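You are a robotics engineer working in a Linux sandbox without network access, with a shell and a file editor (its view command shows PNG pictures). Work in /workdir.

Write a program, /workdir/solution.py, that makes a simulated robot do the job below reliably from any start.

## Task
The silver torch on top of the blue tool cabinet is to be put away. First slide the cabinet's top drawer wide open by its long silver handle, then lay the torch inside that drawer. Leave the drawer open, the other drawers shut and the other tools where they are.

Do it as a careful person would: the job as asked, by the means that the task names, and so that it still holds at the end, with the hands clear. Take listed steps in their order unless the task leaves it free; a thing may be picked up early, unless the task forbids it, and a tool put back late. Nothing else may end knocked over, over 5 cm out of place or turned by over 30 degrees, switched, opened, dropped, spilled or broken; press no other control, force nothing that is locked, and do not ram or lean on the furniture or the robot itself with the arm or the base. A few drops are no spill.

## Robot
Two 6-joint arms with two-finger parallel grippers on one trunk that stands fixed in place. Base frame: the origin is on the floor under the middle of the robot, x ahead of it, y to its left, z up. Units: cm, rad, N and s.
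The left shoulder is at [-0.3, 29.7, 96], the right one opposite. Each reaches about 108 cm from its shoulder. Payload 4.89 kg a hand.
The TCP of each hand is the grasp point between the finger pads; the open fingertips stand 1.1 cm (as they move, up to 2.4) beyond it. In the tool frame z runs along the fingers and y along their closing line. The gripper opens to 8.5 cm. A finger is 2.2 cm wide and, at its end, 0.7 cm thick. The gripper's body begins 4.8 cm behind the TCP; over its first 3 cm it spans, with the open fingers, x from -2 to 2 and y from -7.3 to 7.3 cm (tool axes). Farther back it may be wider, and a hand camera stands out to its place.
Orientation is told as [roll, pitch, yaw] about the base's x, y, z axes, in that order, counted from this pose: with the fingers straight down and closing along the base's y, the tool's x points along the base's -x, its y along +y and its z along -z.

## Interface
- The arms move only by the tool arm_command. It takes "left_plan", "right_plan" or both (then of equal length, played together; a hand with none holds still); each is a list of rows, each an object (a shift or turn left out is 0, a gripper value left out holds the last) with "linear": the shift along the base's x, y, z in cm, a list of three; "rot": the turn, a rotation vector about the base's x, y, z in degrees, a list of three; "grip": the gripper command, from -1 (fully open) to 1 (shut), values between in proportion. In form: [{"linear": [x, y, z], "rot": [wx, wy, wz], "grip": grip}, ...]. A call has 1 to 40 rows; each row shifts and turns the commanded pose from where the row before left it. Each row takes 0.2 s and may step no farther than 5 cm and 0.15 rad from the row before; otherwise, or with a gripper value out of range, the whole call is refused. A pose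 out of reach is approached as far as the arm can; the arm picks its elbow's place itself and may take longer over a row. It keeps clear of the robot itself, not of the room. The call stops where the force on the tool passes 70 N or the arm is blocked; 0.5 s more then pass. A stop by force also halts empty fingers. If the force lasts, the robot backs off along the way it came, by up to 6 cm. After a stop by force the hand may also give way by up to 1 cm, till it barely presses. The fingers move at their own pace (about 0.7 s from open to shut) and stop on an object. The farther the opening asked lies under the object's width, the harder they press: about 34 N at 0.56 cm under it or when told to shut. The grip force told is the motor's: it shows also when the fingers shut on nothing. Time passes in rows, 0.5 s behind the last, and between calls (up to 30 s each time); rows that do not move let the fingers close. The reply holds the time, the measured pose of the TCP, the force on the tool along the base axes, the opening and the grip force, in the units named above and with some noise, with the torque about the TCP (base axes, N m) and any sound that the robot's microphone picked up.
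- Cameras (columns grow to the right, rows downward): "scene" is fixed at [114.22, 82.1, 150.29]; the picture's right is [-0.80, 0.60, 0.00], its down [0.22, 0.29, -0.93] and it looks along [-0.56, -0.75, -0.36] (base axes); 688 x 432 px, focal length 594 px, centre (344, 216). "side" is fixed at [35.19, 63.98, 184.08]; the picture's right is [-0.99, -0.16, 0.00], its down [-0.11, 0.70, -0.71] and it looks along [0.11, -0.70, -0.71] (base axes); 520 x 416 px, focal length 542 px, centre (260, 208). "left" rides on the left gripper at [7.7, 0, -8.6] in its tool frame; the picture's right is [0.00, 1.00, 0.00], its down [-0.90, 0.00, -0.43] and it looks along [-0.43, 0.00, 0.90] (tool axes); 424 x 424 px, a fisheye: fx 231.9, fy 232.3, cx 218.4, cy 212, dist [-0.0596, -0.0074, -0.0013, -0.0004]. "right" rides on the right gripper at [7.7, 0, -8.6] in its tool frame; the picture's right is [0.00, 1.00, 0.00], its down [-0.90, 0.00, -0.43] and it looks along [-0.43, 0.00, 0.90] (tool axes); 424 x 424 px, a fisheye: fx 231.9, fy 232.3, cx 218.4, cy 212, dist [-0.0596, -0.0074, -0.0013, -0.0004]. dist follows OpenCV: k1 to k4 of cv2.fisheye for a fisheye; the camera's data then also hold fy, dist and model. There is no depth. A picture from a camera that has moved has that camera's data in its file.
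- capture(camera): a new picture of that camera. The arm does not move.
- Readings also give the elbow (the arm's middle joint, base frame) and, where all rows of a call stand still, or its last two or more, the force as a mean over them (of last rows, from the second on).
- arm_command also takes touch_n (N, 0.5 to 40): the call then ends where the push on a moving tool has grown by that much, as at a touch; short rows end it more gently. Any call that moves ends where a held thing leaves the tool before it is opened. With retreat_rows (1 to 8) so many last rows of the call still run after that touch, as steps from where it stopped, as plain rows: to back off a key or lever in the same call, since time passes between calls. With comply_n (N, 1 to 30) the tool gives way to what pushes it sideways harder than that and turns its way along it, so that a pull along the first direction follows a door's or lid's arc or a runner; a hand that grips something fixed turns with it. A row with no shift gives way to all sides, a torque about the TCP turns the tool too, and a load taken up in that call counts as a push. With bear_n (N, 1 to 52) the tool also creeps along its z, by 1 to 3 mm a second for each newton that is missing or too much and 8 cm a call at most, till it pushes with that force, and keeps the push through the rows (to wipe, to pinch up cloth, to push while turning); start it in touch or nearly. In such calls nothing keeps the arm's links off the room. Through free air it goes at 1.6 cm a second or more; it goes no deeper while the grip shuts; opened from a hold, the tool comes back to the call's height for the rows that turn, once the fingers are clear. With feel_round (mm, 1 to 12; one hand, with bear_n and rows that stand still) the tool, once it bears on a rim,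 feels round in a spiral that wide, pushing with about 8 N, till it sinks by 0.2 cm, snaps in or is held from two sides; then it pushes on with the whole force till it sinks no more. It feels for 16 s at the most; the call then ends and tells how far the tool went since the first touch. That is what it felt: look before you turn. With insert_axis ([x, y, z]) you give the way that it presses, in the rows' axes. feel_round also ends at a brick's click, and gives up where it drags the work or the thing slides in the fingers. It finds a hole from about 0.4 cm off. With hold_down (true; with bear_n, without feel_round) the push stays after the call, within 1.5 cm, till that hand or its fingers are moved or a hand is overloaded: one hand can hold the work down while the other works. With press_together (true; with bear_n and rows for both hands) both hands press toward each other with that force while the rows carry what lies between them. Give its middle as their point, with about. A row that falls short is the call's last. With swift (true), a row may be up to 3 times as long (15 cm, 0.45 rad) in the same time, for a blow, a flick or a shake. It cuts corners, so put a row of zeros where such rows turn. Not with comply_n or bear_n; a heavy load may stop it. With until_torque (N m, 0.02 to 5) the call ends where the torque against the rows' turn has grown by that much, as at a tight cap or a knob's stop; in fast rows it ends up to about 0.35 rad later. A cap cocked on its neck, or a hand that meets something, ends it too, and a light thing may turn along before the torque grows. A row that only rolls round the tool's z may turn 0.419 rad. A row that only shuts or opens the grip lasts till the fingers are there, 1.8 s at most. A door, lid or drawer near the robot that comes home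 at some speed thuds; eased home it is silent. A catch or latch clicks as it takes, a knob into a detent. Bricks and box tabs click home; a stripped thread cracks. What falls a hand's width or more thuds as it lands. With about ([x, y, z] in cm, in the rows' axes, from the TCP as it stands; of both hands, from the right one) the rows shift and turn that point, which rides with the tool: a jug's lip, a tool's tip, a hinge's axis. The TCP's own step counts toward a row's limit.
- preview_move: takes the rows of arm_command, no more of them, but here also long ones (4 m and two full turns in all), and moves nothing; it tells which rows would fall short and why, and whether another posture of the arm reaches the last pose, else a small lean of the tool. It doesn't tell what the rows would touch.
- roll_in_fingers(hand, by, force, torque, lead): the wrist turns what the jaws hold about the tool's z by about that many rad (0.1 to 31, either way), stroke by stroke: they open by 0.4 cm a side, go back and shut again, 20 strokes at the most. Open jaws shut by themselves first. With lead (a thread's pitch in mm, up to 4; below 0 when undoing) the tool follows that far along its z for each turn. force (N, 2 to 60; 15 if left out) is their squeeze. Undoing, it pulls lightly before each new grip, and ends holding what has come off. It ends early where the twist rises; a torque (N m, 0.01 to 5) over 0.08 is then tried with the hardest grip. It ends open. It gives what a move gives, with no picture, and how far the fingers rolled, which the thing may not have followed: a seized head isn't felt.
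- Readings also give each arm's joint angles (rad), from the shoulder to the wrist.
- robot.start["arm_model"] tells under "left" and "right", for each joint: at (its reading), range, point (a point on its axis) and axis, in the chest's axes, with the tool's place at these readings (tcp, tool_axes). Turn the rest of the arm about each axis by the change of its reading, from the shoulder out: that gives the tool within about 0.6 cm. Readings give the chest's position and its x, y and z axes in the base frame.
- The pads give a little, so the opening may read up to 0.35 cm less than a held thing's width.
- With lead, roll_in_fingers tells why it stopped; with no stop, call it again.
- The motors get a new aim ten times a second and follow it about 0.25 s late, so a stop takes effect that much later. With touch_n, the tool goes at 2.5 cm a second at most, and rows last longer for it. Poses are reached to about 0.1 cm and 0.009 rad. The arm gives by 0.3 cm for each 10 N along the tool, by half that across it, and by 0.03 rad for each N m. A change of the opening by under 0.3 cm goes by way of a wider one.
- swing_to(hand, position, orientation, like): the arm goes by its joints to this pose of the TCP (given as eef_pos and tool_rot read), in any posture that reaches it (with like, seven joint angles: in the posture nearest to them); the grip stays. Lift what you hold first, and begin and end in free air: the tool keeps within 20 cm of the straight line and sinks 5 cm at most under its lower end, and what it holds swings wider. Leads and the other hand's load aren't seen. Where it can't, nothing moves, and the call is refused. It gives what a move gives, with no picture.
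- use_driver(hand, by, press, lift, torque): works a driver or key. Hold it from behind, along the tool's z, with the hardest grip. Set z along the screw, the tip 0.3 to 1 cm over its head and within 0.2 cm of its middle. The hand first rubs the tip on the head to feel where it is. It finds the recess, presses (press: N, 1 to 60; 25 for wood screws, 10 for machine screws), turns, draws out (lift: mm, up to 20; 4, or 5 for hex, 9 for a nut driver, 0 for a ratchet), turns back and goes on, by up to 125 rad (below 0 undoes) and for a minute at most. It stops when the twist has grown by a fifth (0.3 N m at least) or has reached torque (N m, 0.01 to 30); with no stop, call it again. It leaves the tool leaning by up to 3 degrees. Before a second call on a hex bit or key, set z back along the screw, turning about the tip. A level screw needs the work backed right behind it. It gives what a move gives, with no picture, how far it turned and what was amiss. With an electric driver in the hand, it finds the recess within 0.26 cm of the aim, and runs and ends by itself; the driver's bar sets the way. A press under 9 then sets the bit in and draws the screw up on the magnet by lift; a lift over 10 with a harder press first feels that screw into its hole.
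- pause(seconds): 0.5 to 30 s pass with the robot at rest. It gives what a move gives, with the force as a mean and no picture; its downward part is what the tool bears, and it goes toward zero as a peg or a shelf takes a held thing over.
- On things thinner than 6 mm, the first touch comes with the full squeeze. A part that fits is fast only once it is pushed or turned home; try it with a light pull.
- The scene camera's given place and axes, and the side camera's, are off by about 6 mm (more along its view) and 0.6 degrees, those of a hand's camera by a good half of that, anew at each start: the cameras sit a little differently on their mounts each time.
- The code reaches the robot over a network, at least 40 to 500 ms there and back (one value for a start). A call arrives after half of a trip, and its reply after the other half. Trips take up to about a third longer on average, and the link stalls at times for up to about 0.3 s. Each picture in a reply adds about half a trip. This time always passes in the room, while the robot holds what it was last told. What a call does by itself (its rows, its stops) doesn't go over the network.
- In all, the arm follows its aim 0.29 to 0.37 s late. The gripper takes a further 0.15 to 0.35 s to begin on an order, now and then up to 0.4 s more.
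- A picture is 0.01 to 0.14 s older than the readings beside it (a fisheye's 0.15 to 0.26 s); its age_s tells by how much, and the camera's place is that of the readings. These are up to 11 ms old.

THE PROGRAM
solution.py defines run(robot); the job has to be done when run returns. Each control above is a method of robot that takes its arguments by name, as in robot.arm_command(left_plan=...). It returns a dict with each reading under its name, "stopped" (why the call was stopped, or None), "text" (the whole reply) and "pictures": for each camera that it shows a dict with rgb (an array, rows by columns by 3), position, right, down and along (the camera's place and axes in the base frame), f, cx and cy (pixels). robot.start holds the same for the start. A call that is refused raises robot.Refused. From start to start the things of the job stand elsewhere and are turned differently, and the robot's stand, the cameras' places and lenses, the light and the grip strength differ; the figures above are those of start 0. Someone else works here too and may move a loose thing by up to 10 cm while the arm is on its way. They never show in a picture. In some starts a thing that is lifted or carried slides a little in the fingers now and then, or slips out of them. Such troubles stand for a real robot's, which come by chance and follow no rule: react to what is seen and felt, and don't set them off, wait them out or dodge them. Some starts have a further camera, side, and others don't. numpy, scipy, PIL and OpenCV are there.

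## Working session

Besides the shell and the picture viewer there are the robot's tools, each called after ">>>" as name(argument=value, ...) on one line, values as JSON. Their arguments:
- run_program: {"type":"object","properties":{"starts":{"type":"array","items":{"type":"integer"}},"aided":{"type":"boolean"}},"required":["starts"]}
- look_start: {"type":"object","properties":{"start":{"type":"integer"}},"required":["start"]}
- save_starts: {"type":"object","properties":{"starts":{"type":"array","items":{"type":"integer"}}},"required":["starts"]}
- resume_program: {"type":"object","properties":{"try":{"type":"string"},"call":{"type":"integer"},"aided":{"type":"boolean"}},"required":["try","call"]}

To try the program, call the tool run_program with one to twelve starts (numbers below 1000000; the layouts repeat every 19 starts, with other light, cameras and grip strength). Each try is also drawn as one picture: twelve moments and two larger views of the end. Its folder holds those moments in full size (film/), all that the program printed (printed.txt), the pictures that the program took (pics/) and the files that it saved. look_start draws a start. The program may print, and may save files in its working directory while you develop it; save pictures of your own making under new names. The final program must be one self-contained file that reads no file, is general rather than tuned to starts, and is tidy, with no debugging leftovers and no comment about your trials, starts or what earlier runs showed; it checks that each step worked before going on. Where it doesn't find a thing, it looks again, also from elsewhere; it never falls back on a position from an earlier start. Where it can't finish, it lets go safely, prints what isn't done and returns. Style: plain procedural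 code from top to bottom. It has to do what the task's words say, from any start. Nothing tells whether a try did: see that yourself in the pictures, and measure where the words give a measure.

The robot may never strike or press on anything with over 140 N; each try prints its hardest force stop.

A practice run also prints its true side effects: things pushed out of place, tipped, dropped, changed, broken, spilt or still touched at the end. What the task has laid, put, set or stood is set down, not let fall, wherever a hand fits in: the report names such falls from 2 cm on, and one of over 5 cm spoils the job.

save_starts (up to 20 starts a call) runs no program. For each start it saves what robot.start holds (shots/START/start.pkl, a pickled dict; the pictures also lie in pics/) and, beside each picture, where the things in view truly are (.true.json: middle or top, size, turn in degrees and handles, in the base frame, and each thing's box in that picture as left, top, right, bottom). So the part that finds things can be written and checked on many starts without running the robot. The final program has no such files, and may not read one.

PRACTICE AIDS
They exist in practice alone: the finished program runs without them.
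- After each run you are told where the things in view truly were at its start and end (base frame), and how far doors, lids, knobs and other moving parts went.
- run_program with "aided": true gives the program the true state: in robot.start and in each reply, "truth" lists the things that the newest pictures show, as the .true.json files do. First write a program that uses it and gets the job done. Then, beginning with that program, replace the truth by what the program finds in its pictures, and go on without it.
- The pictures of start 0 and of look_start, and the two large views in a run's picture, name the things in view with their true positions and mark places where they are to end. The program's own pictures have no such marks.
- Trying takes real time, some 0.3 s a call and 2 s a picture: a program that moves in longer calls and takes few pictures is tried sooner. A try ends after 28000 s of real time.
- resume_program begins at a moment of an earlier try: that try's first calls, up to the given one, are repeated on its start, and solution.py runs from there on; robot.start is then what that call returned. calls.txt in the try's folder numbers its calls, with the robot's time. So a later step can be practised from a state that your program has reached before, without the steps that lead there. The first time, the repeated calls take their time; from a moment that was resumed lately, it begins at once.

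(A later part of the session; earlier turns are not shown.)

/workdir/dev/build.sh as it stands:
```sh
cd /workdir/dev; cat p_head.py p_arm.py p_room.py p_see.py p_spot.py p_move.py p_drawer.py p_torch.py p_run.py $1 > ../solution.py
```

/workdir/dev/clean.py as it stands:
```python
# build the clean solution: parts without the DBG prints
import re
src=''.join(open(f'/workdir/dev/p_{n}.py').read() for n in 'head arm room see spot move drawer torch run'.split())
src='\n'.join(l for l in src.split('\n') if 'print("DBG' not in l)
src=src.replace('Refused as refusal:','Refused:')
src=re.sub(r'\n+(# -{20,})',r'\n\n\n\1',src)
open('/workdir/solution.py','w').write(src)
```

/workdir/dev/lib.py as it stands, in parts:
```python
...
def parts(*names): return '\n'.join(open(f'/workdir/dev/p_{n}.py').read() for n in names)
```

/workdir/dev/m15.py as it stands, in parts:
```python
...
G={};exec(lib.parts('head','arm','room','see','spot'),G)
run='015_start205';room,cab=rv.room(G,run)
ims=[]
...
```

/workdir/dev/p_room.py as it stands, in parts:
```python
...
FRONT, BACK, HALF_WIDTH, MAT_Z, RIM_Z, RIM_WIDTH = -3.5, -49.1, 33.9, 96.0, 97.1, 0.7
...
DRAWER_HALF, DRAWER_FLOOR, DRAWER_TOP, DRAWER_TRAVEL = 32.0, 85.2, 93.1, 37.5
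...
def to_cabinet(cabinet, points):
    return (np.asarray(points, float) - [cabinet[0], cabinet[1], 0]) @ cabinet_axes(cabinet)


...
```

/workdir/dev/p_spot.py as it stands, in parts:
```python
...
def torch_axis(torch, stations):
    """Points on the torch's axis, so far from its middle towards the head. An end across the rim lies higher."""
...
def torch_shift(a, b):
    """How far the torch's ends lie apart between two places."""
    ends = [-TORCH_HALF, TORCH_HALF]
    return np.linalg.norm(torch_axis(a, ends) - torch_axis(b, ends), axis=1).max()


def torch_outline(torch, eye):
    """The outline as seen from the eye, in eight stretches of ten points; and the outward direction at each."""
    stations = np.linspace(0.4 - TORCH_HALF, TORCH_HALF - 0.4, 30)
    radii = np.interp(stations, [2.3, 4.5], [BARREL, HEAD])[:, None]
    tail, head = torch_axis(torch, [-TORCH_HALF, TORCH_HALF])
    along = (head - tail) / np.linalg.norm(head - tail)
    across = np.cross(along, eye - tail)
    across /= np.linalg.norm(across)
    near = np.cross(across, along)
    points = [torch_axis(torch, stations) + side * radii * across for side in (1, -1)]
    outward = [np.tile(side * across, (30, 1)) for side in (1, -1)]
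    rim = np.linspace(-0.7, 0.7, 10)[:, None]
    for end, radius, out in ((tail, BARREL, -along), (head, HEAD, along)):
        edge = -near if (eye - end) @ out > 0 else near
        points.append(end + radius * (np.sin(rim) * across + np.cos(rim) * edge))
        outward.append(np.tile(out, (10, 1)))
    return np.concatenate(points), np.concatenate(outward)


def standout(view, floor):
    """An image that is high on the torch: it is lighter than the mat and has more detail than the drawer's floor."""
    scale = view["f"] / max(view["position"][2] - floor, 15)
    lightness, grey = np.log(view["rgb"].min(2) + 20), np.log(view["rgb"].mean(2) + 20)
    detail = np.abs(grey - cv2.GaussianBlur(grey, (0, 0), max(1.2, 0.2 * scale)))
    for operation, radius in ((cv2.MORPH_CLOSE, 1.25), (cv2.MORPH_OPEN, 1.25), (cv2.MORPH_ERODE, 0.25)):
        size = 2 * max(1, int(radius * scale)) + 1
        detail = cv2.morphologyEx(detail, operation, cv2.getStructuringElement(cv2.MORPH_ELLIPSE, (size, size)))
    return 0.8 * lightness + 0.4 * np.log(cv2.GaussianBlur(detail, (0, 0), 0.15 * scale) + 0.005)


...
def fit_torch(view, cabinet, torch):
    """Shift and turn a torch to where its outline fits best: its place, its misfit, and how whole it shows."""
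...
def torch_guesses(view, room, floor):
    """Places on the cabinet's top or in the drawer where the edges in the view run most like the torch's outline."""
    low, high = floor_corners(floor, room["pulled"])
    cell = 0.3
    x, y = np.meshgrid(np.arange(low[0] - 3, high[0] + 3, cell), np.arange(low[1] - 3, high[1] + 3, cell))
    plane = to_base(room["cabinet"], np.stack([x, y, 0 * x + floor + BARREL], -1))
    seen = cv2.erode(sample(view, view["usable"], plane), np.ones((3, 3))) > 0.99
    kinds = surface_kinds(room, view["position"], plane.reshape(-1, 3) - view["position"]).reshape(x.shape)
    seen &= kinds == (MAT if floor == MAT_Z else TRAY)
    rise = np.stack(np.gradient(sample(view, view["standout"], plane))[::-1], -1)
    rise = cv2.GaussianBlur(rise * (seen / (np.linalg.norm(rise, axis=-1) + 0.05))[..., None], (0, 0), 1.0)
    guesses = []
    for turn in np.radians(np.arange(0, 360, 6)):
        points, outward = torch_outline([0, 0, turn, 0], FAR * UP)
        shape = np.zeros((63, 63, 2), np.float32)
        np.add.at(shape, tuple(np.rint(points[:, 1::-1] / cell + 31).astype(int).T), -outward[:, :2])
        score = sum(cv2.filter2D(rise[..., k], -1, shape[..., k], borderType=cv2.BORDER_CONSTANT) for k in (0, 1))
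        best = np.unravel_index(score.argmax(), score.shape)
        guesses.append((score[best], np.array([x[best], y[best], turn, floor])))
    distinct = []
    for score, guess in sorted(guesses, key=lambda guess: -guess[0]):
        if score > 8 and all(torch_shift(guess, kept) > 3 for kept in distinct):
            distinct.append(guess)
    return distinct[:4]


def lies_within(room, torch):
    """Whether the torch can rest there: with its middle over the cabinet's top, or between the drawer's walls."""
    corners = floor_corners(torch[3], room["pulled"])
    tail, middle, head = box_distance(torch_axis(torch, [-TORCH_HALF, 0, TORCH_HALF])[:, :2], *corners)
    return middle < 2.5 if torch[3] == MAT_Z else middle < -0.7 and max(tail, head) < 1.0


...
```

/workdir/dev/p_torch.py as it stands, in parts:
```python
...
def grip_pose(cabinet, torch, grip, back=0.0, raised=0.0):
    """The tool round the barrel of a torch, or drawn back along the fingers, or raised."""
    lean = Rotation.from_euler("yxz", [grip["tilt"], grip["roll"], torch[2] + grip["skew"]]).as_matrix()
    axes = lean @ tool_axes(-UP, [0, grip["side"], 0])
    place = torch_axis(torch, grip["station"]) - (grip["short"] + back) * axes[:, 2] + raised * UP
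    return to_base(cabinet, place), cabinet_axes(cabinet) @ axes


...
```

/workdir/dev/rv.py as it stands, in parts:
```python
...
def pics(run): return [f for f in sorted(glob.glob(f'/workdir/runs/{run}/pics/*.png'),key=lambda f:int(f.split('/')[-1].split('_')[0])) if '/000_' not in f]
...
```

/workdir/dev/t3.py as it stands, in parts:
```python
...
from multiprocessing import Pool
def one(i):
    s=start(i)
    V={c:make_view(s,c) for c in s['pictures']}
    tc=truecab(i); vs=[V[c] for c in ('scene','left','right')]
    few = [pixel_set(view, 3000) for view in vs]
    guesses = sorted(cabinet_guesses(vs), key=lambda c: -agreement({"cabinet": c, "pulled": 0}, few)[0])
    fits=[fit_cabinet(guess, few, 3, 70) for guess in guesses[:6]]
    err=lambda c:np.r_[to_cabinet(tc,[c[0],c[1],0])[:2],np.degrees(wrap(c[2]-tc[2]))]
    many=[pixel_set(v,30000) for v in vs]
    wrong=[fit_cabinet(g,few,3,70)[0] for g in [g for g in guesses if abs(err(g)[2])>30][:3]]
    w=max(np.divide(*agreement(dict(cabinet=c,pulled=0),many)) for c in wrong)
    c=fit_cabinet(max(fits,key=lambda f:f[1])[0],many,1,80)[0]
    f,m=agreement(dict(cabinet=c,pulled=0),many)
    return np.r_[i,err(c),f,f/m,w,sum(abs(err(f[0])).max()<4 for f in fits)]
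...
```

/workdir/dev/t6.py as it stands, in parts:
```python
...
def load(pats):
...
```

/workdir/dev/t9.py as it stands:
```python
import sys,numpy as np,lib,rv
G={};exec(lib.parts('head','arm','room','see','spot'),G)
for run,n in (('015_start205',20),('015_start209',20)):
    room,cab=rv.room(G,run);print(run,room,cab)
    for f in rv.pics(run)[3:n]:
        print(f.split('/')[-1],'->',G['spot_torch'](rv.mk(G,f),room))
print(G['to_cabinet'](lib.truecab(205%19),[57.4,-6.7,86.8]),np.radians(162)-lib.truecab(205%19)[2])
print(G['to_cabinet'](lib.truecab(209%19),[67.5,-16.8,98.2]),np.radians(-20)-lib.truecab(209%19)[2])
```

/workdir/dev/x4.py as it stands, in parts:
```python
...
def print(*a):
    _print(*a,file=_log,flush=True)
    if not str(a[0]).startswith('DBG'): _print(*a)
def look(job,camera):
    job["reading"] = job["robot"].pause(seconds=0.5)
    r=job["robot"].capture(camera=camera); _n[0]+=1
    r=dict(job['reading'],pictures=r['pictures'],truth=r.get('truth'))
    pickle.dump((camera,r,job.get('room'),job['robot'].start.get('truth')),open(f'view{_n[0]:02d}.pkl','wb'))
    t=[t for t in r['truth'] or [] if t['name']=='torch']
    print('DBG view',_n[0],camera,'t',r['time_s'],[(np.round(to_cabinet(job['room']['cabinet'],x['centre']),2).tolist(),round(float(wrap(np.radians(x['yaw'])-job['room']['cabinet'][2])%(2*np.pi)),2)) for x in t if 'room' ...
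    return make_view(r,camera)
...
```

View /workdir/dev/z.png

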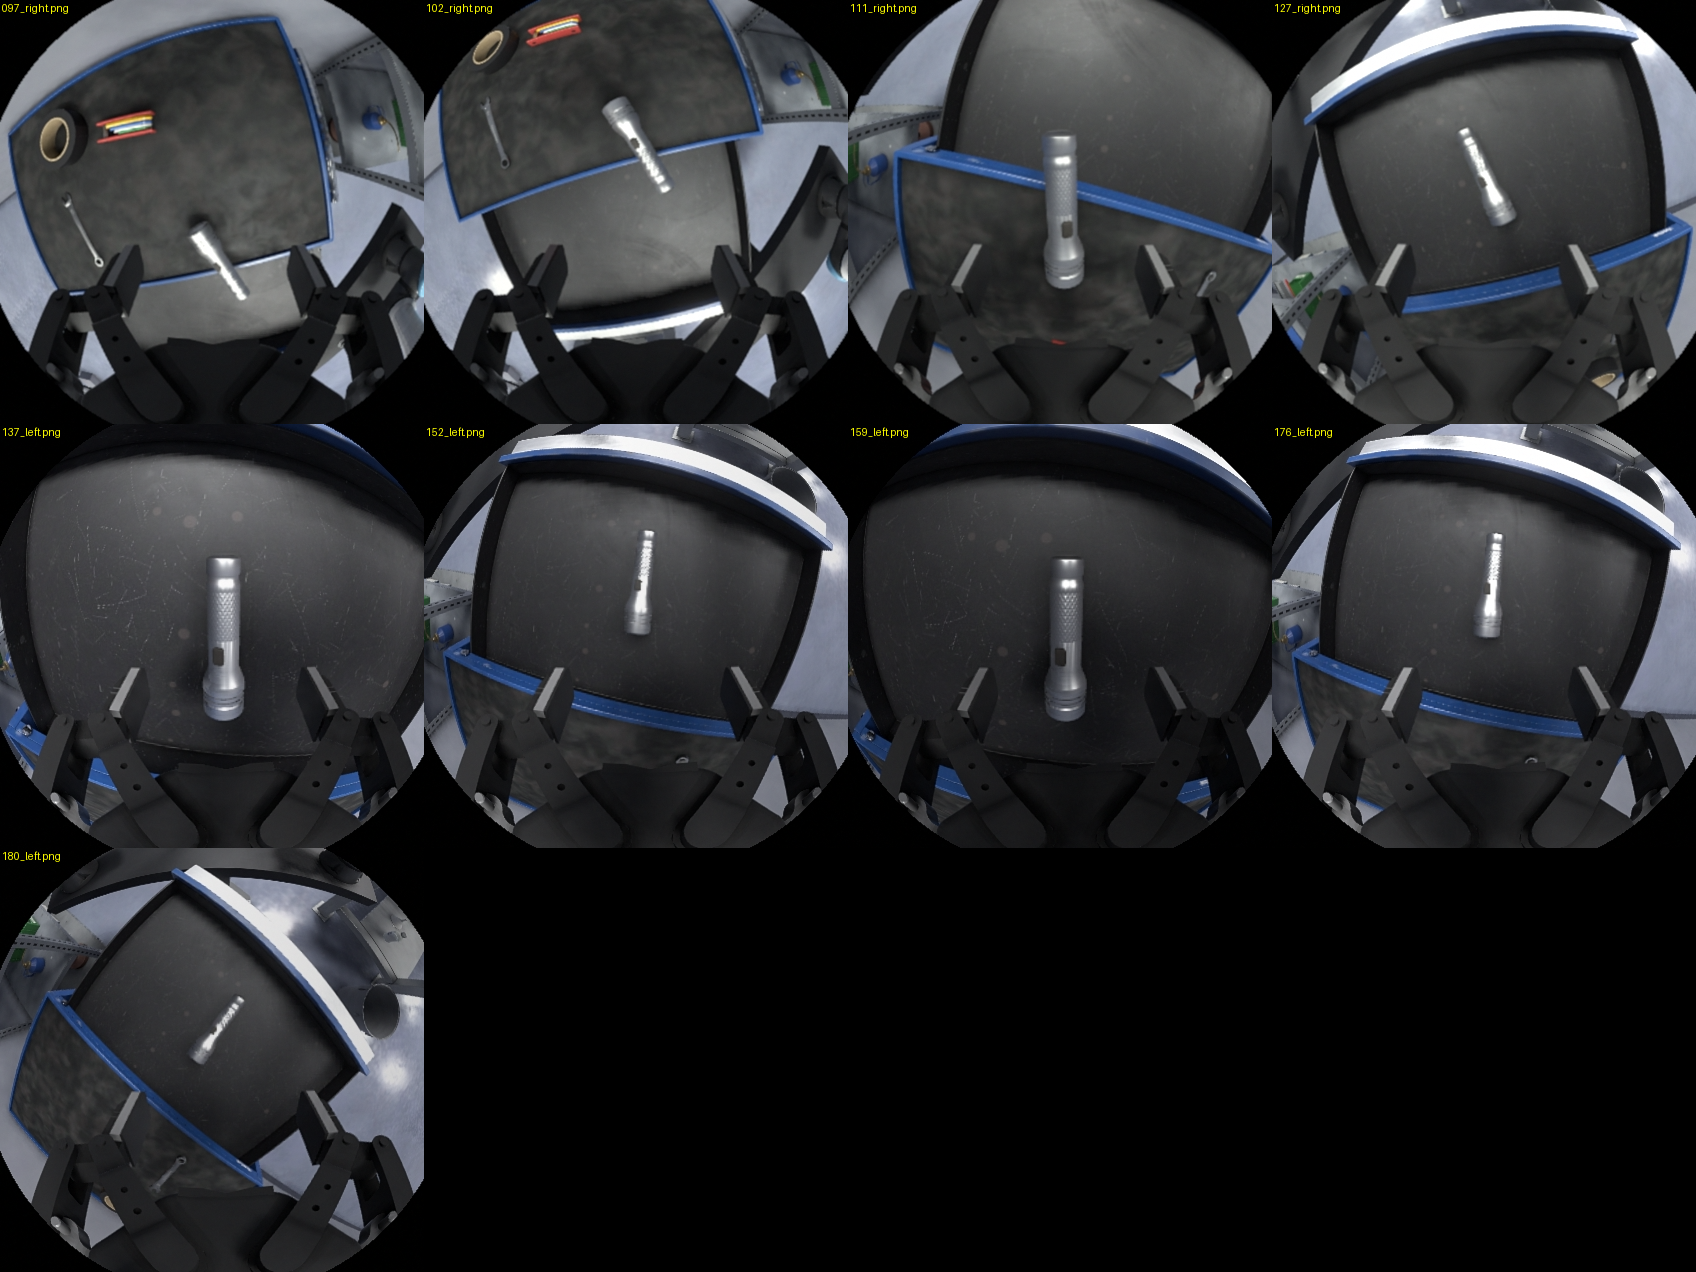

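```bash
cd /workdir/dev; cat > mkset.py <<'EOF'
import sys,glob,re,pickle,numpy as np,lib,rv
G={};exec(lib.parts('head','arm','room','see','spot'),G)
lab={}
for l in open('a.txt').read().split('\n')+open('b.txt').read().split('\n'):
    if not l: continue
    run,*it=l.split();nxt=None
    for s in it[::-1]:
        m=re.match(r'(\d+)([TD])\((.*)\)',s)
        if m: x,y,a=map(float,m[3].split(','));nxt=np.array([x,y,np.radians(a),96. if m[2]=='T' else 85.2])
        lab[run,s[:3]]=nxt
S=[]
for run in sorted({k[0] for k in lab})+['015_start205','015_start209','017_start205','018_start209']:
    room,cab=rv.room(G,run.replace('017','015').replace('018','015'))
    fs=rv.pics(run)
    for k,f in enumerate(fs):
        n=f.split('/')[-1].split('_')[0]
        if run=='015_start205': tt=np.array([4.45,9.2,0.46,85.2]) if 96<=int(n)<=273 else None
        elif run=='015_start209': tt=np.array([-4.9,9.4,3.62,96]) if int(n)>=88 else None
        elif run=='017_start205': tt=np.array([5.9,1.6,0.18,85.2]) if k<14 else np.array([14.1,-.2,.21,85.2])
        elif run=='018_start209': tt=np.array([[-5.7,11.6,3.43,96]]*3+[[12.5,2.6,3.3,85.2]]*2+[[14.9,-.2,3.3,85.2]]*4)[k]
        else: tt=lab.get((run,n))
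        if tt is None: continue
        v=rv.mk(G,f);eye=G['to_cabinet'](room['cabinet'],v['position']);pts,_=G['torch_outline'](tt,eye);P=G['to_base'](room['cabinet'],pts)
        vis=G['sample'](v,v['usable'],P[None])[0]>0.99
        if tt[3]<90: vis&=G['surface_kinds'](room,v['position'],P-v['position'])==G['TRAY']
        S.append(dict(tag=run+'/'+n,f=f,room=room,tt=tt,vis=vis.mean(),d=np.linalg.norm(eye-G['torch_axis'](tt,0))))
pickle.dump(S,open('set.pkl','wb'));print(len(S),sum(s['vis']>.95 for s in S),sum(s['vis']>.95 and s['tt'][3]<90 for s in S))
EOF
OMP_NUM_THREADS=1 python3 mkset.py
cat > m16.py <<'EOF'
import sys,pickle,numpy as np,lib,rv,cv2
from PIL import Image,ImageDraw
G={};exec(lib.parts('head','arm','room','see','spot'),G)
S={s['tag']:s for s in pickle.load(open('set.pkl','rb'))}
tags=sys.argv[1:];o=Image.new('RGB',(1200,200*len(tags)))
for k,t in enumerate(tags):
    s=S[t];v=rv.mk(G,s['f']);tt=s['tt'];a,b=np.meshgrid(np.arange(-150,150)*.08,np.arange(-100,100)*.08)
    c,n=np.cos(tt[2]),np.sin(tt[2]);P=G['to_base'](s['room']['cabinet'],np.stack([tt[0]+a*c-b*n,tt[1]+a*n+b*c,0*a+tt[3]+1.8],-1))
    L=np.log(v['rgb']+20);tint=L[...,2]-L[...,0];so=G['standout'](v,tt[3])
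    ims=[255*(v['rgb']/255)**.7,(so-np.percentile(so,10))*90,(tint-np.median(tint))*900+80,(L[...,2]-L[...,1]-np.median(L[...,2]-L[...,1]))*900+80]
    for j,im in enumerate(ims):
        w=np.clip(G['sample'](v,im,P),0,255).astype('u1');o.paste(Image.fromarray(w).convert('RGB'),(300*j,200*k))
    ImageDraw.Draw(o).text((2,200*k),t,fill='yellow')
o.save('z.png')
EOF
python3 m16.py 017_start205/145 017_start205/153 017_start205/163 014_start112/088 015_start205/152 018_start209/102
```

```text
271 211 107
```

View /workdir/dev/z.png

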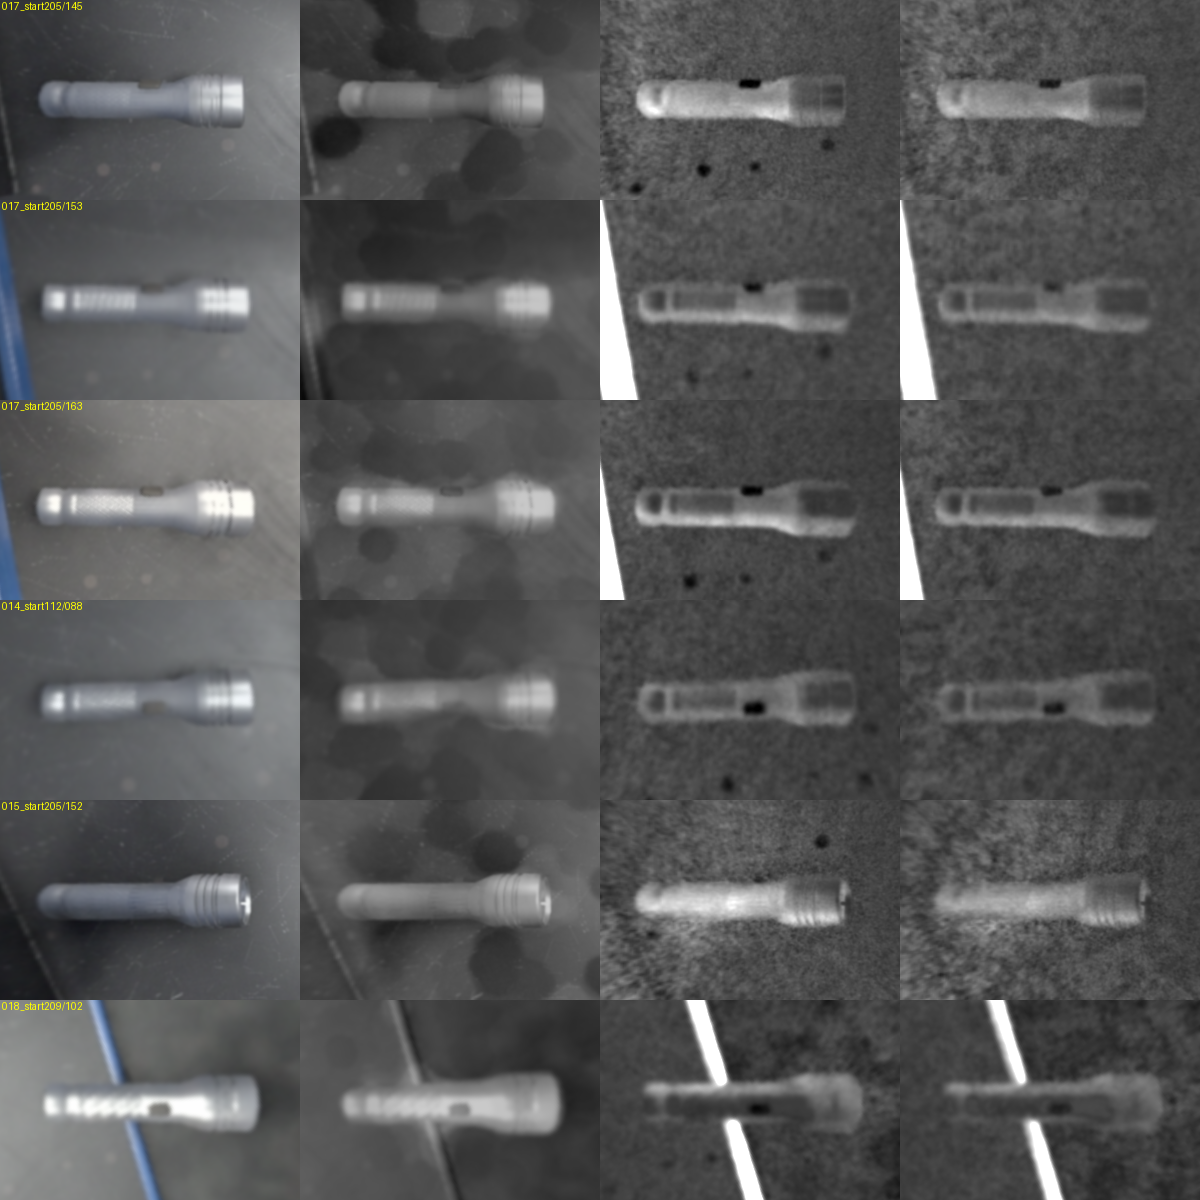

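```bash
cd /workdir/dev; cat > t11.py <<'EOF'
import sys,pickle,numpy as np,lib,rv,cv2
G={};exec(lib.parts('head','arm','room','see','spot'),G);globals().update({k:v for k,v in G.items() if k[0]!='_'})
S=pickle.load(open('set.pkl','rb'))
def so(view,floor,wl,wd,wt,off=40):
    scale = view["f"] / max(view["position"][2] - floor, 15)
    lightness, grey = np.log(view["rgb"].min(2) + 20), np.log(view["rgb"].mean(2) + 20)
    out=wl*lightness
    if wd:
        detail = np.abs(grey - cv2.GaussianBlur(grey, (0, 0), max(1.2, 0.2 * scale)))
        for operation, radius in ((cv2.MORPH_CLOSE, 1.25), (cv2.MORPH_OPEN, 1.25), (cv2.MORPH_ERODE, 0.25)):
            size = 2 * max(1, int(radius * scale)) + 1
            detail = cv2.morphologyEx(detail, operation, cv2.getStructuringElement(cv2.MORPH_ELLIPSE, (size, size)))
        out=out+wd*np.log(cv2.GaussianBlur(detail, (0, 0), 0.15 * scale) + 0.005)
    tint=np.log((view['rgb'][...,2]+off)/(view['rgb'][...,0]+off));tint-=np.median(tint[view['usable']])
    tint=np.minimum(tint,0.4-tint).clip(-0.1)
    return out+wt*tint
def run(P,data):
    R=[]
    for s,v in data:
        room,tt=s['room'],s['tt'];fits=[]
        for floor in (MAT_Z,DRAWER_FLOOR):
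            w=dict(v,standout=so(v,floor,*P));fits+=[fit_torch(w,room['cabinet'],g) for g in torch_guesses(w,room,floor)]
        fits=sorted([f for f in fits if lies_within(room,f[0])],key=lambda f:f[1])
        good=[f for f in fits if torch_shift(f[0],tt)<2.2];g=good[0] if good else (tt,0,0)
        eye=to_cabinet(room['cabinet'],v['position']);u=lambda t:(lambda d:d/np.linalg.norm(d))(torch_axis(t,0)-eye)
        near=lambda f:np.linalg.norm(u(f[0])-u(tt))*s['d']<7
        flip=[f for f in fits if torch_shift(f[0],tt)>=2.2 and f[0][3]==tt[3] and near(f)]
        wf=[f for f in fits if f[0][3]!=tt[3] and near(f)];fa=[f for f in fits if not near(f)]
        R.append([s['vis'],tt[3],s['d'],g[1],g[2],flip[0][1] if flip else 0,wf[0][1] if wf else 0,fa[0][1] if fa else 0,fa[0][2] if fa else 0,torch_shift(g[0],tt)])
    return np.array(R)
def show(R,data,verbose):
    for fl in (96,85.2):
        m=(R[:,0]>.95)&(R[:,1]==fl)&(R[:,2]<50);a=R[m]
        print(f'  {fl} n{m.sum()} misfit med {np.median(a[:,3]):.2f} worst',np.round(np.sort(a[:,3])[::-1][:5],2),'whole',np.round(np.sort(a[:,4])[:4],2),'flipgap',np.round(np.sort(a[:,5]-a[:,3])[:4],2),'floorgap',np.round(np.sort(a[:,6]-a[:,3])[:3],2),'err',np.round(np.median(a[:,9]),2))
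    k=np.argsort(R[:,7])[:5];print('  false',[(data[i][0]['tag'][4:],*np.round(R[i,7:9],2).tolist()) for i in k])
    m=R[:,0]<=.95;w=np.minimum(R[:,5],R[:,6]);k=[i for i in np.argsort(w) if w[i]<R[i,3]][:5];print('  wrong wins',[(data[i][0]['tag'][4:],*np.round(R[i,[0,3,5,6]],2).tolist()) for i in k],flush=True)
if __name__=='__main__':
    data=[(s,rv.mk(G,s['f'])) for s in S]
    for a in sys.argv[1:]:
        P=eval(a);R=run(P,data);np.save(f'R_{a}.npy',R);print(P);show(R,data,0)
EOF
export OMP_NUM_THREADS=1; (timeout 570 python3 t11.py 0.8,0.4,0 0.8,0.3,4 > a2.txt & timeout 570 python3 t11.py 0.8,0.4,2 1,0,4 > b2.txt; wait); cat a2.txt b2.txt
```

```text
(no output)
```

```bash
cd /workdir/dev; export OMP_NUM_THREADS=1; python3 t11.py 0.8,0.4,0 0.8,0.3,4 > a2.txt & python3 t11.py 0.8,0.4,2 1,0,4 > b2.txt; wait; cat a2.txt b2.txt
```

```text
Shell command timed out.
Tool interaction exceeded 880.0 seconds.
```

```bash

```

```text
(no output)
```

```bash
cd /workdir/dev; pgrep -af t11; free -m; cat a2.txt b2.txt; ls R_* 2>/dev/null
```

```text
               total        used        free      shared  buff/cache   available
Mem:            3987         252        3840          13          36        3735
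Swap:              0           0           0
```

```bash
cd /workdir/dev; python3 - <<'EOF'
s=open('t11.py').read()
a=s.index("if __name__")
s=s[:a]+'''def one(i):
    d=[(S[i],rv.mk(G,S[i]['f']))]
    return [run(eval(a),d)[0] for a in sys.argv[1:]]
if __name__=='__main__':
    import multiprocessing as mp
    cv2.setNumThreads(1)
    with mp.Pool(2) as p: A=np.array(p.map(one,range(len(S)),4))
    for k,a in enumerate(sys.argv[1:]):
        np.save(f'R_{a}.npy',A[:,k]);print(a);show(A[:,k],[(s,0) for s in S],0)
'''
open('t11.py','w').write(s)
EOF
export OMP_NUM_THREADS=1; nohup python3 t11.py 0.8,0.4,0 0.8,0.4,2 0.8,0.3,4 1,0,4 > a2.txt 2>&1 &
sleep 560; cat a2.txt; free -m
```

```text
               total        used        free      shared  buff/cache   available
Mem:            3987         454        3465          13         285        3532
Swap:              0           0           0
```

```bash
cd /workdir/dev; for i in $(seq 56); do pgrep -f t11.py >/dev/null || break; sleep 10; done; cat a2.txt
```

```text
(no output)
```

```bash
cd /workdir/dev; for i in $(seq 56); do [ -s a2.txt ] && break; sleep 10; done; sleep 1; cat a2.txt; ps aux | grep t11 | head -4
```

```text
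0.8,0.4,0
  96 n104 misfit med -0.97 worst [ 0.    0.   -0.77 -0.8  -0.82] whole [0.   0.   0.76 0.78] flipgap [0.   0.   0.08 0.11] floorgap [-0.74 -0.62 -0.01] err 0.43
  85.2 n107 misfit med -0.89 worst [-0.6  -0.71 -0.71 -0.72 -0.74] whole [0.57 0.76 0.78 0.8 ] flipgap [0.   0.01 0.04 0.05] floorgap [0.6  0.71 0.71] err 0.46
  false [('start204/127', -0.68, 0.9), ('start109/104', -0.67, 0.87), ('start109/064', -0.67, 0.89), ('start209/147', -0.67, 0.47), ('start202/076', -0.67, 0.53)]
  wrong wins [('start209/135', 1.0, -0.8, 0.0, -0.81), ('start209/107', 1.0, 0.0, 0.0, -0.74), ('start205/103', 0.65, -0.61, -0.69, 0.0), ('start205/169', 0.65, 0.0, -0.69, 0.0), ('start209/188', 1.0, 0.0, 0.0, -0.62)]
0.8,0.4,2
  96 n104 misfit med -0.98 worst [ 0.    0.    0.   -0.78 -0.83] whole [0.   0.   0.   0.71] flipgap [0.   0.   0.   0.13] floorgap [-0.77 -0.68 -0.6 ] err 0.41
  85.2 n107 misfit med -0.94 worst [-0.67 -0.8  -0.81 -0.81 -0.81] whole [0.55 0.82 0.85 0.86] flipgap [0.04 0.07 0.08 0.08] floorgap [0.67 0.8  0.81] err 0.45
  false [('start209/135', -0.69, 0.55), ('start204/127', -0.68, 0.89), ('start209/188', -0.68, 0.58), ('start117/061', -0.67, 0.56), ('start109/104', -0.67, 0.86)]
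  wrong wins [('start209/135', 1.0, 0.0, 0.0, -0.77), ('start205/103', 0.65, -0.64, -0.69, 0.0), ('start209/107', 1.0, 0.0, 0.0, -0.68), ('start205/169', 0.65, -0.62, -0.68, 0.0), ('start205/108', 0.6, -0.59, -0.64, 0.0)]
0.8,0.3,4
  96 n104 misfit med -0.98 worst [-0.76 -0.78 -0.82 -0.82 -0.82] whole [0.68 0.75 0.76 0.88] flipgap [0.14 0.14 0.15 0.15] floorgap [0.12 0.15 0.17] err 0.45
  85.2 n107 misfit med -0.94 worst [-0.69 -0.81 -0.83 -0.83 -0.84] whole [0.54 0.86 0.88 0.89] flipgap [0.06 0.1  0.1  0.1 ] floorgap [0.69 0.81 0.83] err 0.48
  false [('start209/135', -0.66, 0.5), ('start117/061', -0.65, 0.48), ('start204/127', -0.65, 0.87), ('start209/101', -0.64, 0.48), ('start201/071', -0.64, 0.49)]
  wrong wins [('start205/169', 0.65, 0.0, -0.68, 0.0), ('start205/108', 0.6, -0.57, -0.62, 0.0), ('start205/115', 0.6, -0.53, -0.62, 0.0), ('start205/231', 0.6, 0.0, -0.61, 0.0), ('start205/225', 0.6, -0.56, -0.59, 0.0)]
1,0,4
  96 n104 misfit med -0.98 worst [-0.61 -0.68 -0.7  -0.74 -0.82] whole [0.41 0.56 0.56 0.7 ] flipgap [0.05 0.09 0.12 0.15] floorgap [0.06 0.1  0.12] err 0.45
  85.2 n107 misfit med -0.88 worst [-0.62 -0.63 -0.66 -0.66 -0.66] whole [0.3  0.57 0.62 0.63] flipgap [0.   0.01 0.02 0.02] floorgap [0.62 0.63 0.66] err 0.49
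  false [('start109/104', -0.56, 0.68), ('start109/064', -0.56, 0.59), ('start105/076', -0.56, 0.37), ('start204/127', -0.55, 0.65), ('start110/116', -0.55, 0.36)]
  wrong wins [('start205/169', 0.65, 0.0, -0.6, 0.0), ('start205/231', 0.6, -0.41, -0.58, -0.41), ('start205/115', 0.6, -0.42, -0.57, -0.41), ('start205/103', 0.65, 0.0, -0.55, 0.0), ('start205/175', 0.5, 0.0, -0.55, 0.0)]
agent     6141  0.0  0.0   4320  2672 ?        S    05:07   0:00 grep t11
```

```bash
cd /workdir/dev; python3 - <<'EOF'
def sub(f,a,b):
    s=open(f).read();assert s.count(a)==1,(f,a,s.count(a));open(f,'w').write(s.replace(a,b))
sub('p_spot.py','''"""An image that is high on the torch: it is lighter than the mat and has more detail than the drawer's floor."""''','''"""An image that is high on the torch: it is lighter, bluer and richer in detail than what it lies on."""''')
sub('p_spot.py','''    detail = np.abs(grey''','''    tint = np.log((view["rgb"][..., 2] + 40) / (view["rgb"][..., 0] + 40))
    tint -= np.median(tint[view["usable"]])
    tint = np.minimum(tint, 0.4 - tint).clip(-0.1)      # what is much bluer is paint
    detail = np.abs(grey''')
sub('p_spot.py',"return 0.8 * lightness + 0.4 * np.log(","return 0.8 * lightness + 4 * tint + 0.3 * np.log(")
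EOF
python3 clean.py; cd ..; awk 'length>120' solution.py; python3 -m pyflakes solution.py 2>/dev/null; wc -l solution.py; cp solution.py dev/final_b.py; cd dev; OMP_NUM_THREADS=1 timeout 300 python3 t9.py | grep -v DBG | head -30
```

```text
1071 solution.py
015_start205 {'cabinet': array([67.02009392, -3.22054029,  2.36196468]), 'pulled': 37.5} [67.         -3.4         2.35619449]
069_right.png -> [-37.35188434  26.73276614   5.65911489  96.        ]
077_right.png -> [-37.31882678  26.92527483   5.68137638  96.        ]
096_right.png -> [ 3.90534389  8.98223931  0.46366741 85.2       ]
102_right.png -> [ 4.04232476  9.75037243  0.47540456 85.2       ]
108_right.png -> None
115_right.png -> None
122_right.png -> None
132_right.png -> None
145_left.png -> [ 4.54231983  9.15671908  0.45721755 85.2       ]
152_left.png -> [ 3.96103296  8.94340538  0.44638233 85.2       ]
159_right.png -> [ 4.70503333  9.64247195  0.45513276 85.2       ]
169_left.png -> [ 3.99677385  8.93138703  0.45932497 85.2       ]
178_right.png -> [ 4.67573172  9.6198929   0.45826387 85.2       ]
188_left.png -> [ 4.01623506  8.95689372  0.45941754 85.2       ]
196_right.png -> [ 4.77750805  9.63130439  0.44801849 85.2       ]
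208_right.png -> [ 3.88341714  9.24096431  0.46007169 85.2       ]
214_right.png -> [ 3.7652369   9.18876372  0.46384436 85.2       ]
015_start209 {'cabinet': array([70.58549831, -6.90537988,  2.35445358]), 'pulled': 37.5} [70.6        -6.9         2.35619449]
062_right.png -> [-18.7603154   17.56589825   3.5379677   96.        ]
072_right.png -> [-18.65204772  17.96872809   3.53148088  96.        ]
088_right.png -> [-5.15458684  9.59723922  3.62661832 96.        ]
095_right.png -> [-4.79143964  9.43830798  3.63706631 96.        ]
101_right.png -> [-5.15565199  9.37169016  3.63717368 96.        ]
107_right.png -> [-5.43086712  9.40020513  3.60437306 96.        ]
114_left.png -> None
121_right.png -> [-4.94635577  9.33301336  3.62153849 96.        ]
129_right.png -> None
135_right.png -> [-5.16325803  9.22710484  3.60925421 96.        ]
141_right.png -> [-5.45747824  9.42411438  3.60694799 96.        ]
```

>>> run_program(starts=[300,301,302,303,304,305,306,307,308,309,310,311])

```text
start 300: the program ran to its end; ended at 200 s after 89 calls; force stops 0; side effects: none; picture: runs/019_start300/film.png
truly, at the start (base frame, cm): top tool cabinet drawer middle [78.6, -14.9, 87.2], slid to 0.0 (shut 0.0, open 37.5); torch middle [74.5, -48.1, 98.2], turned 99.0 degrees; hex key set middle [84.6, -23.7, 97.4], turned 35.0 degrees
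truly, at the end (base frame, cm): top tool cabinet drawer middle [52.1, 11.6, 87.2], slid to 37.5 (shut 0.0, open 37.5); torch middle [56.9, 7.3, 87.4], turned 159.0 degrees; top tool cabinet drawer inside top [58.4, 5.3, 85.2], turned -135.0 degrees
truly, parts that move: top tool cabinet drawer slides from 0 (shut) to 375 (open) mm: 0 at the start, 0 to 375 on the way, 375 at the end; second tool cabinet drawer slides from 0 (shut) to 375 (open) mm: 0 at the start, 0 to 0 on the way, 0 at the end; third tool cabinet drawer slides from 0 (shut) to 375 (open) mm: 0 at the start, 0 to 0 on the way, 0 at the end; fourth tool cabinet drawer slides from 0 (shut) to 375 (open) mm: 0 at the start, 0 to 0 on the way, 0 at the end
Done: the torch lies in the open top drawer.

start 301: the program ran to its end; ended at 205 s after 95 calls; force stops 0; side effects: none; picture: runs/019_start301/film.png
truly, at the start (base frame, cm): top tool cabinet drawer middle [85.6, -14.9, 87.2], slid to 0.0 (shut 0.0, open 37.5); torch middle [83.7, -40.6, 98.2], turned 64.0 degrees
truly, at the end (base frame, cm): top tool cabinet drawer middle [59.1, 11.6, 87.2], slid to 37.5 (shut 0.0, open 37.5); torch middle [64.0, 6.1, 87.4], turned 92.0 degrees; top tool cabinet drawer inside top [65.5, 5.2, 85.2], turned -135.0 degrees
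truly, parts that move: top tool cabinet drawer slides from 0 (shut) to 375 (open) mm: 0 at the start, 0 to 375 on the way, 375 at the end; second tool cabinet drawer slides from 0 (shut) to 375 (open) mm: 0 at the start, 0 to 0 on the way, 0 at the end; third tool cabinet drawer slides from 0 (shut) to 375 (open) mm: 0 at the start, 0 to 0 on the way, 0 at the end; fourth tool cabinet drawer slides from 0 (shut) to 375 (open) mm: 0 at the start, 0 to 0 on the way, 0 at the end
The torch slipped out of the fingers.
Done: the torch lies in the open top drawer.

start 302: the program ran to its end; ended at 211 s after 91 calls; force stops 0; side effects: none; picture: runs/019_start302/film.png
truly, at the start (base frame, cm): top tool cabinet drawer middle [75.0, 26.1, 87.2], slid to 0.0 (shut 0.0, open 37.5); torch middle [95.1, 44.9, 98.2], turned -85.0 degrees; spanner middle [60.0, 28.0, 96.4], turned 100.0 degrees; duct tape middle [63.0, 47.0, 98.4], turned 90.0 degrees; hex key set middle [77.0, 33.7, 97.4], turned 170.0 degrees
truly, at the end (base frame, cm): top tool cabinet drawer middle [75.0, -11.4, 87.2], slid to 37.5 (shut 0.0, open 37.5); torch middle [75.5, -5.1, 87.1], turned -131.0 degrees; top tool cabinet drawer inside top [75.0, -2.4, 85.2], turned 0.0 degrees
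truly, parts that move: top tool cabinet drawer slides from 0 (shut) to 375 (open) mm: 0 at the start, 0 to 375 on the way, 375 at the end; second tool cabinet drawer slides from 0 (shut) to 375 (open) mm: 0 at the start, 0 to 0 on the way, 0 at the end; third tool cabinet drawer slides from 0 (shut) to 375 (open) mm: 0 at the start, 0 to 0 on the way, 0 at the end; fourth tool cabinet drawer slides from 0 (shut) to 375 (open) mm: 0 at the start, 0 to 0 on the way, 0 at the end
The hand did not get the torch where it lay.
Done: the torch lies in the open top drawer.

start 303: the program ran to its end; ended at 179 s after 85 calls; force stops 0; side effects: none; picture: runs/019_start303/film.png
truly, at the start (base frame, cm): top tool cabinet drawer middle [76.1, 50.0, 87.2], slid to 0.0 (shut 0.0, open 37.5); torch middle [92.0, 35.1, 98.2], turned 148.0 degrees
truly, at the end (base frame, cm): top tool cabinet drawer middle [38.6, 50.0, 87.2], slid to 37.5 (shut 0.0, open 37.5); torch middle [44.5, 42.3, 87.4], turned 177.0 degrees; top tool cabinet drawer inside top [47.6, 50.0, 85.2], turned -90.0 degrees
truly, parts that move: top tool cabinet drawer slides from 0 (shut) to 375 (open) mm: 0 at the start, 0 to 375 on the way, 375 at the end; second tool cabinet drawer slides from 0 (shut) to 375 (open) mm: 0 at the start, 0 to 0 on the way, 0 at the end; third tool cabinet drawer slides from 0 (shut) to 375 (open) mm: 0 at the start, 0 to 0 on the way, 0 at the end; fourth tool cabinet drawer slides from 0 (shut) to 375 (open) mm: 0 at the start, 0 to 0 on the way, 0 at the end
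Done: the torch lies in the open top drawer.

start 304: the program ran to its end; ended at 165 s after 73 calls; force stops 0; side effects: none; picture: runs/019_start304/film.png
truly, at the start (base frame, cm): top tool cabinet drawer middle [82.1, -18.5, 87.2], slid to 0.0 (shut 0.0, open 37.5); torch middle [71.1, -32.6, 98.2], turned -23.0 degrees
truly, at the end (base frame, cm): top tool cabinet drawer middle [55.6, 8.0, 87.2], slid to 37.5 (shut 0.0, open 37.5); torch middle [60.6, 3.5, 87.4], turned -22.0 degrees; top tool cabinet drawer inside top [61.9, 1.7, 85.2], turned -135.0 degrees
truly, parts that move: top tool cabinet drawer slides from 0 (shut) to 375 (open) mm: 0 at the start, 0 to 375 on the way, 375 at the end; second tool cabinet drawer slides from 0 (shut) to 375 (open) mm: 0 at the start, 0 to 0 on the way, 0 at the end; third tool cabinet drawer slides from 0 (shut) to 375 (open) mm: 0 at the start, 0 to 0 on the way, 0 at the end; fourth tool cabinet drawer slides from 0 (shut) to 375 (open) mm: 0 at the start, 0 to 0 on the way, 0 at the end
Done: the torch lies in the open top drawer.

start 305: the program ran to its end; ended at 174 s after 73 calls; force stops 0; side effects: none; picture: runs/019_start305/film.png
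truly, at the start (base frame, cm): top tool cabinet drawer middle [82.1, -18.4, 87.2], slid to 0.0 (shut 0.0, open 37.5); torch middle [76.6, -45.6, 98.2], turned -157.0 degrees; penetrating oil can middle [25.6, -66.8, 145.3], turned -121.0 degrees
truly, at the end (base frame, cm): top tool cabinet drawer middle [55.6, 8.1, 87.2], slid to 37.5 (shut 0.0, open 37.5); torch middle [60.1, 2.7, 87.4], turned -156.0 degrees; top tool cabinet drawer inside top [61.9, 1.7, 85.2], turned -135.0 degrees
truly, parts that move: top tool cabinet drawer slides from 0 (shut) to 375 (open) mm: 0 at the start, 0 to 375 on the way, 375 at the end; second tool cabinet drawer slides from 0 (shut) to 375 (open) mm: 0 at the start, 0 to 0 on the way, 0 at the end; third tool cabinet drawer slides from 0 (shut) to 375 (open) mm: 0 at the start, 0 to 0 on the way, 0 at the end; fourth tool cabinet drawer slides from 0 (shut) to 375 (open) mm: 0 at the start, 0 to 0 on the way, 0 at the end
Done: the torch lies in the open top drawer.

start 306: the program ran to its end; ended at 338 s after 165 calls; force stops 0; side effects: none; picture: runs/019_start306/film.png
truly, at the start (base frame, cm): top tool cabinet drawer middle [85.7, -14.9, 87.2], slid to 0.0 (shut 0.0, open 37.5); torch middle [90.2, -45.2, 98.2], turned -88.0 degrees; hex key set middle [81.3, -13.4, 97.4], turned 35.0 degrees
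truly, at the end (base frame, cm): top tool cabinet drawer middle [59.1, 11.6, 87.2], slid to 37.49 (shut 0.0, open 37.5); torch middle [63.9, 7.2, 87.4], turned -85.0 degrees; top tool cabinet drawer inside top [65.5, 5.3, 85.2], turned -135.0 degrees; hex key set middle [81.3, -13.4, 97.4], turned 35.0 degrees
truly, parts that move: top tool cabinet drawer slides from 0 (shut) to 375 (open) mm: 0 at the start, 0 to 375 on the way, 374.9 at the end; second tool cabinet drawer slides from 0 (shut) to 375 (open) mm: 0 at the start, 0 to 0 on the way, 0 at the end; third tool cabinet drawer slides from 0 (shut) to 375 (open) mm: 0 at the start, 0 to 0 on the way, 0 at the end; fourth tool cabinet drawer slides from 0 (shut) to 375 (open) mm: 0 at the start, 0 to 0 on the way, 0 at the end
The hand did not get the torch where it lay.
The torch slipped out of the fingers.
The torch slipped out of the fingers.
The torch slipped out of the fingers.
Done: the torch lies in the open top drawer.

start 307: the program ran to its end; ended at 172 s after 75 calls; force stops 0; side effects: none; picture: runs/019_start307/film.png
truly, at the start (base frame, cm): top tool cabinet drawer middle [82.1, -18.4, 87.2], slid to 0.0 (shut 0.0, open 37.5); torch middle [73.9, -36.7, 98.2], turned -125.0 degrees
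truly, at the end (base frame, cm): top tool cabinet drawer middle [55.6, 8.1, 87.2], slid to 37.5 (shut 0.0, open 37.5); torch middle [60.2, 3.5, 87.4], turned -125.0 degrees; top tool cabinet drawer inside top [61.9, 1.7, 85.2], turned -135.0 degrees
truly, parts that move: top tool cabinet drawer slides from 0 (shut) to 375 (open) mm: 0 at the start, 0 to 375 on the way, 375 at the end; second tool cabinet drawer slides from 0 (shut) to 375 (open) mm: 0 at the start, 0 to 0 on the way, 0 at the end; third tool cabinet drawer slides from 0 (shut) to 375 (open) mm: 0 at the start, 0 to 0 on the way, 0 at the end; fourth tool cabinet drawer slides from 0 (shut) to 375 (open) mm: 0 at the start, 0 to 0 on the way, 0 at the end
Done: the torch lies in the open top drawer.

start 308: the program ran to its end; ended at 166 s after 76 calls; force stops 0; side effects: none; picture: runs/019_start308/film.png
truly, at the start (base frame, cm): top tool cabinet drawer middle [85.6, -14.9, 87.2], slid to 0.0 (shut 0.0, open 37.5); torch middle [83.1, -46.7, 98.2], turned 33.0 degrees
truly, at the end (base frame, cm): top tool cabinet drawer middle [59.1, 11.6, 87.2], slid to 37.5 (shut 0.0, open 37.5); torch middle [64.0, 7.5, 87.4], turned 34.0 degrees; top tool cabinet drawer inside top [65.5, 5.2, 85.2], turned -135.0 degrees
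truly, parts that move: top tool cabinet drawer slides from 0 (shut) to 375 (open) mm: 0 at the start, 0 to 375 on the way, 375 at the end; second tool cabinet drawer slides from 0 (shut) to 375 (open) mm: 0 at the start, 0 to 0 on the way, 0 at the end; third tool cabinet drawer slides from 0 (shut) to 375 (open) mm: 0 at the start, 0 to 0 on the way, 0 at the end; fourth tool cabinet drawer slides from 0 (shut) to 375 (open) mm: 0 at the start, 0 to 0 on the way, 0 at the end
Done: the torch lies in the open top drawer.

start 309: the program ran to its end; ended at 278 s after 116 calls; force stops 0; side effects: none; picture: runs/019_start309/film.png
truly, at the start (base frame, cm): top tool cabinet drawer middle [89.2, -11.4, 87.2], slid to 0.0 (shut 0.0, open 37.5); torch middle [78.1, -33.5, 98.2], turned -144.0 degrees
truly, at the end (base frame, cm): top tool cabinet drawer middle [62.7, 15.1, 87.2], slid to 37.5 (shut 0.0, open 37.5); torch middle [67.3, 10.4, 87.2], turned -71.0 degrees; top tool cabinet drawer inside top [69.0, 8.8, 85.2], turned -135.0 degrees
truly, parts that move: top tool cabinet drawer slides from 0 (shut) to 375 (open) mm: 0 at the start, 0 to 375 on the way, 375 at the end; second tool cabinet drawer slides from 0 (shut) to 375 (open) mm: 0 at the start, 0 to 0 on the way, 0 at the end; third tool cabinet drawer slides from 0 (shut) to 375 (open) mm: 0 at the start, 0 to 0 on the way, 0 at the end; fourth tool cabinet drawer slides from 0 (shut) to 375 (open) mm: 0 at the start, 0 to 0 on the way, 0 at the end
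The hand did not get the torch where it lay.
The torch slipped out of the fingers.
Done: the torch lies in the open top drawer.

start 310: the program ran to its end; ended at 194 s after 97 calls; force stops 0; side effects: none; picture: runs/019_start310/film.png
truly, at the start (base frame, cm): top tool cabinet drawer middle [82.1, -18.4, 87.2], slid to 0.0 (shut 0.0, open 37.5); torch middle [78.1, -36.0, 98.2], turned -45.0 degrees
truly, at the end (base frame, cm): top tool cabinet drawer middle [55.6, 8.1, 87.2], slid to 37.49 (shut 0.0, open 37.5); torch middle [60.3, 3.3, 87.4], turned -40.0 degrees; top tool cabinet drawer inside top [61.9, 1.7, 85.2], turned -135.0 degrees
truly, parts that move: top tool cabinet drawer slides from 0 (shut) to 375 (open) mm: 0 at the start, 0 to 375 on the way, 374.9 at the end; second tool cabinet drawer slides from 0 (shut) to 375 (open) mm: 0 at the start, 0 to 0 on the way, 0 at the end; third tool cabinet drawer slides from 0 (shut) to 375 (open) mm: 0 at the start, 0 to 0 on the way, 0 at the end; fourth tool cabinet drawer slides from 0 (shut) to 375 (open) mm: 0 at the start, 0 to 0 on the way, 0 at the end
The torch slipped out of the fingers.
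Done: the torch lies in the open top drawer.

start 311: the program ran to its end; ended at 181 s after 75 calls; force stops 0; side effects: none; picture: runs/019_start311/film.png
truly, at the start (base frame, cm): top tool cabinet drawer middle [89.2, -18.4, 87.2], slid to 0.0 (shut 0.0, open 37.5); torch middle [78.2, -35.6, 98.2], turned -135.0 degrees; penetrating oil can middle [32.7, -66.8, 145.3], turned -121.0 degrees
truly, at the end (base frame, cm): top tool cabinet drawer middle [62.7, 8.1, 87.2], slid to 37.5 (shut 0.0, open 37.5); torch middle [67.5, 3.9, 87.4], turned -136.0 degrees; top tool cabinet drawer inside top [69.0, 1.7, 85.2], turned -135.0 degrees
truly, parts that move: top tool cabinet drawer slides from 0 (shut) to 375 (open) mm: 0 at the start, 0 to 375 on the way, 375 at the end; second tool cabinet drawer slides from 0 (shut) to 375 (open) mm: 0 at the start, 0 to 0 on the way, 0 at the end; third tool cabinet drawer slides from 0 (shut) to 375 (open) mm: 0 at the start, 0 to 0 on the way, 0 at the end; fourth tool cabinet drawer slides from 0 (shut) to 375 (open) mm: 0 at the start, 0 to 0 on the way, 0 at the end
Done: the torch lies in the open top drawer.
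```

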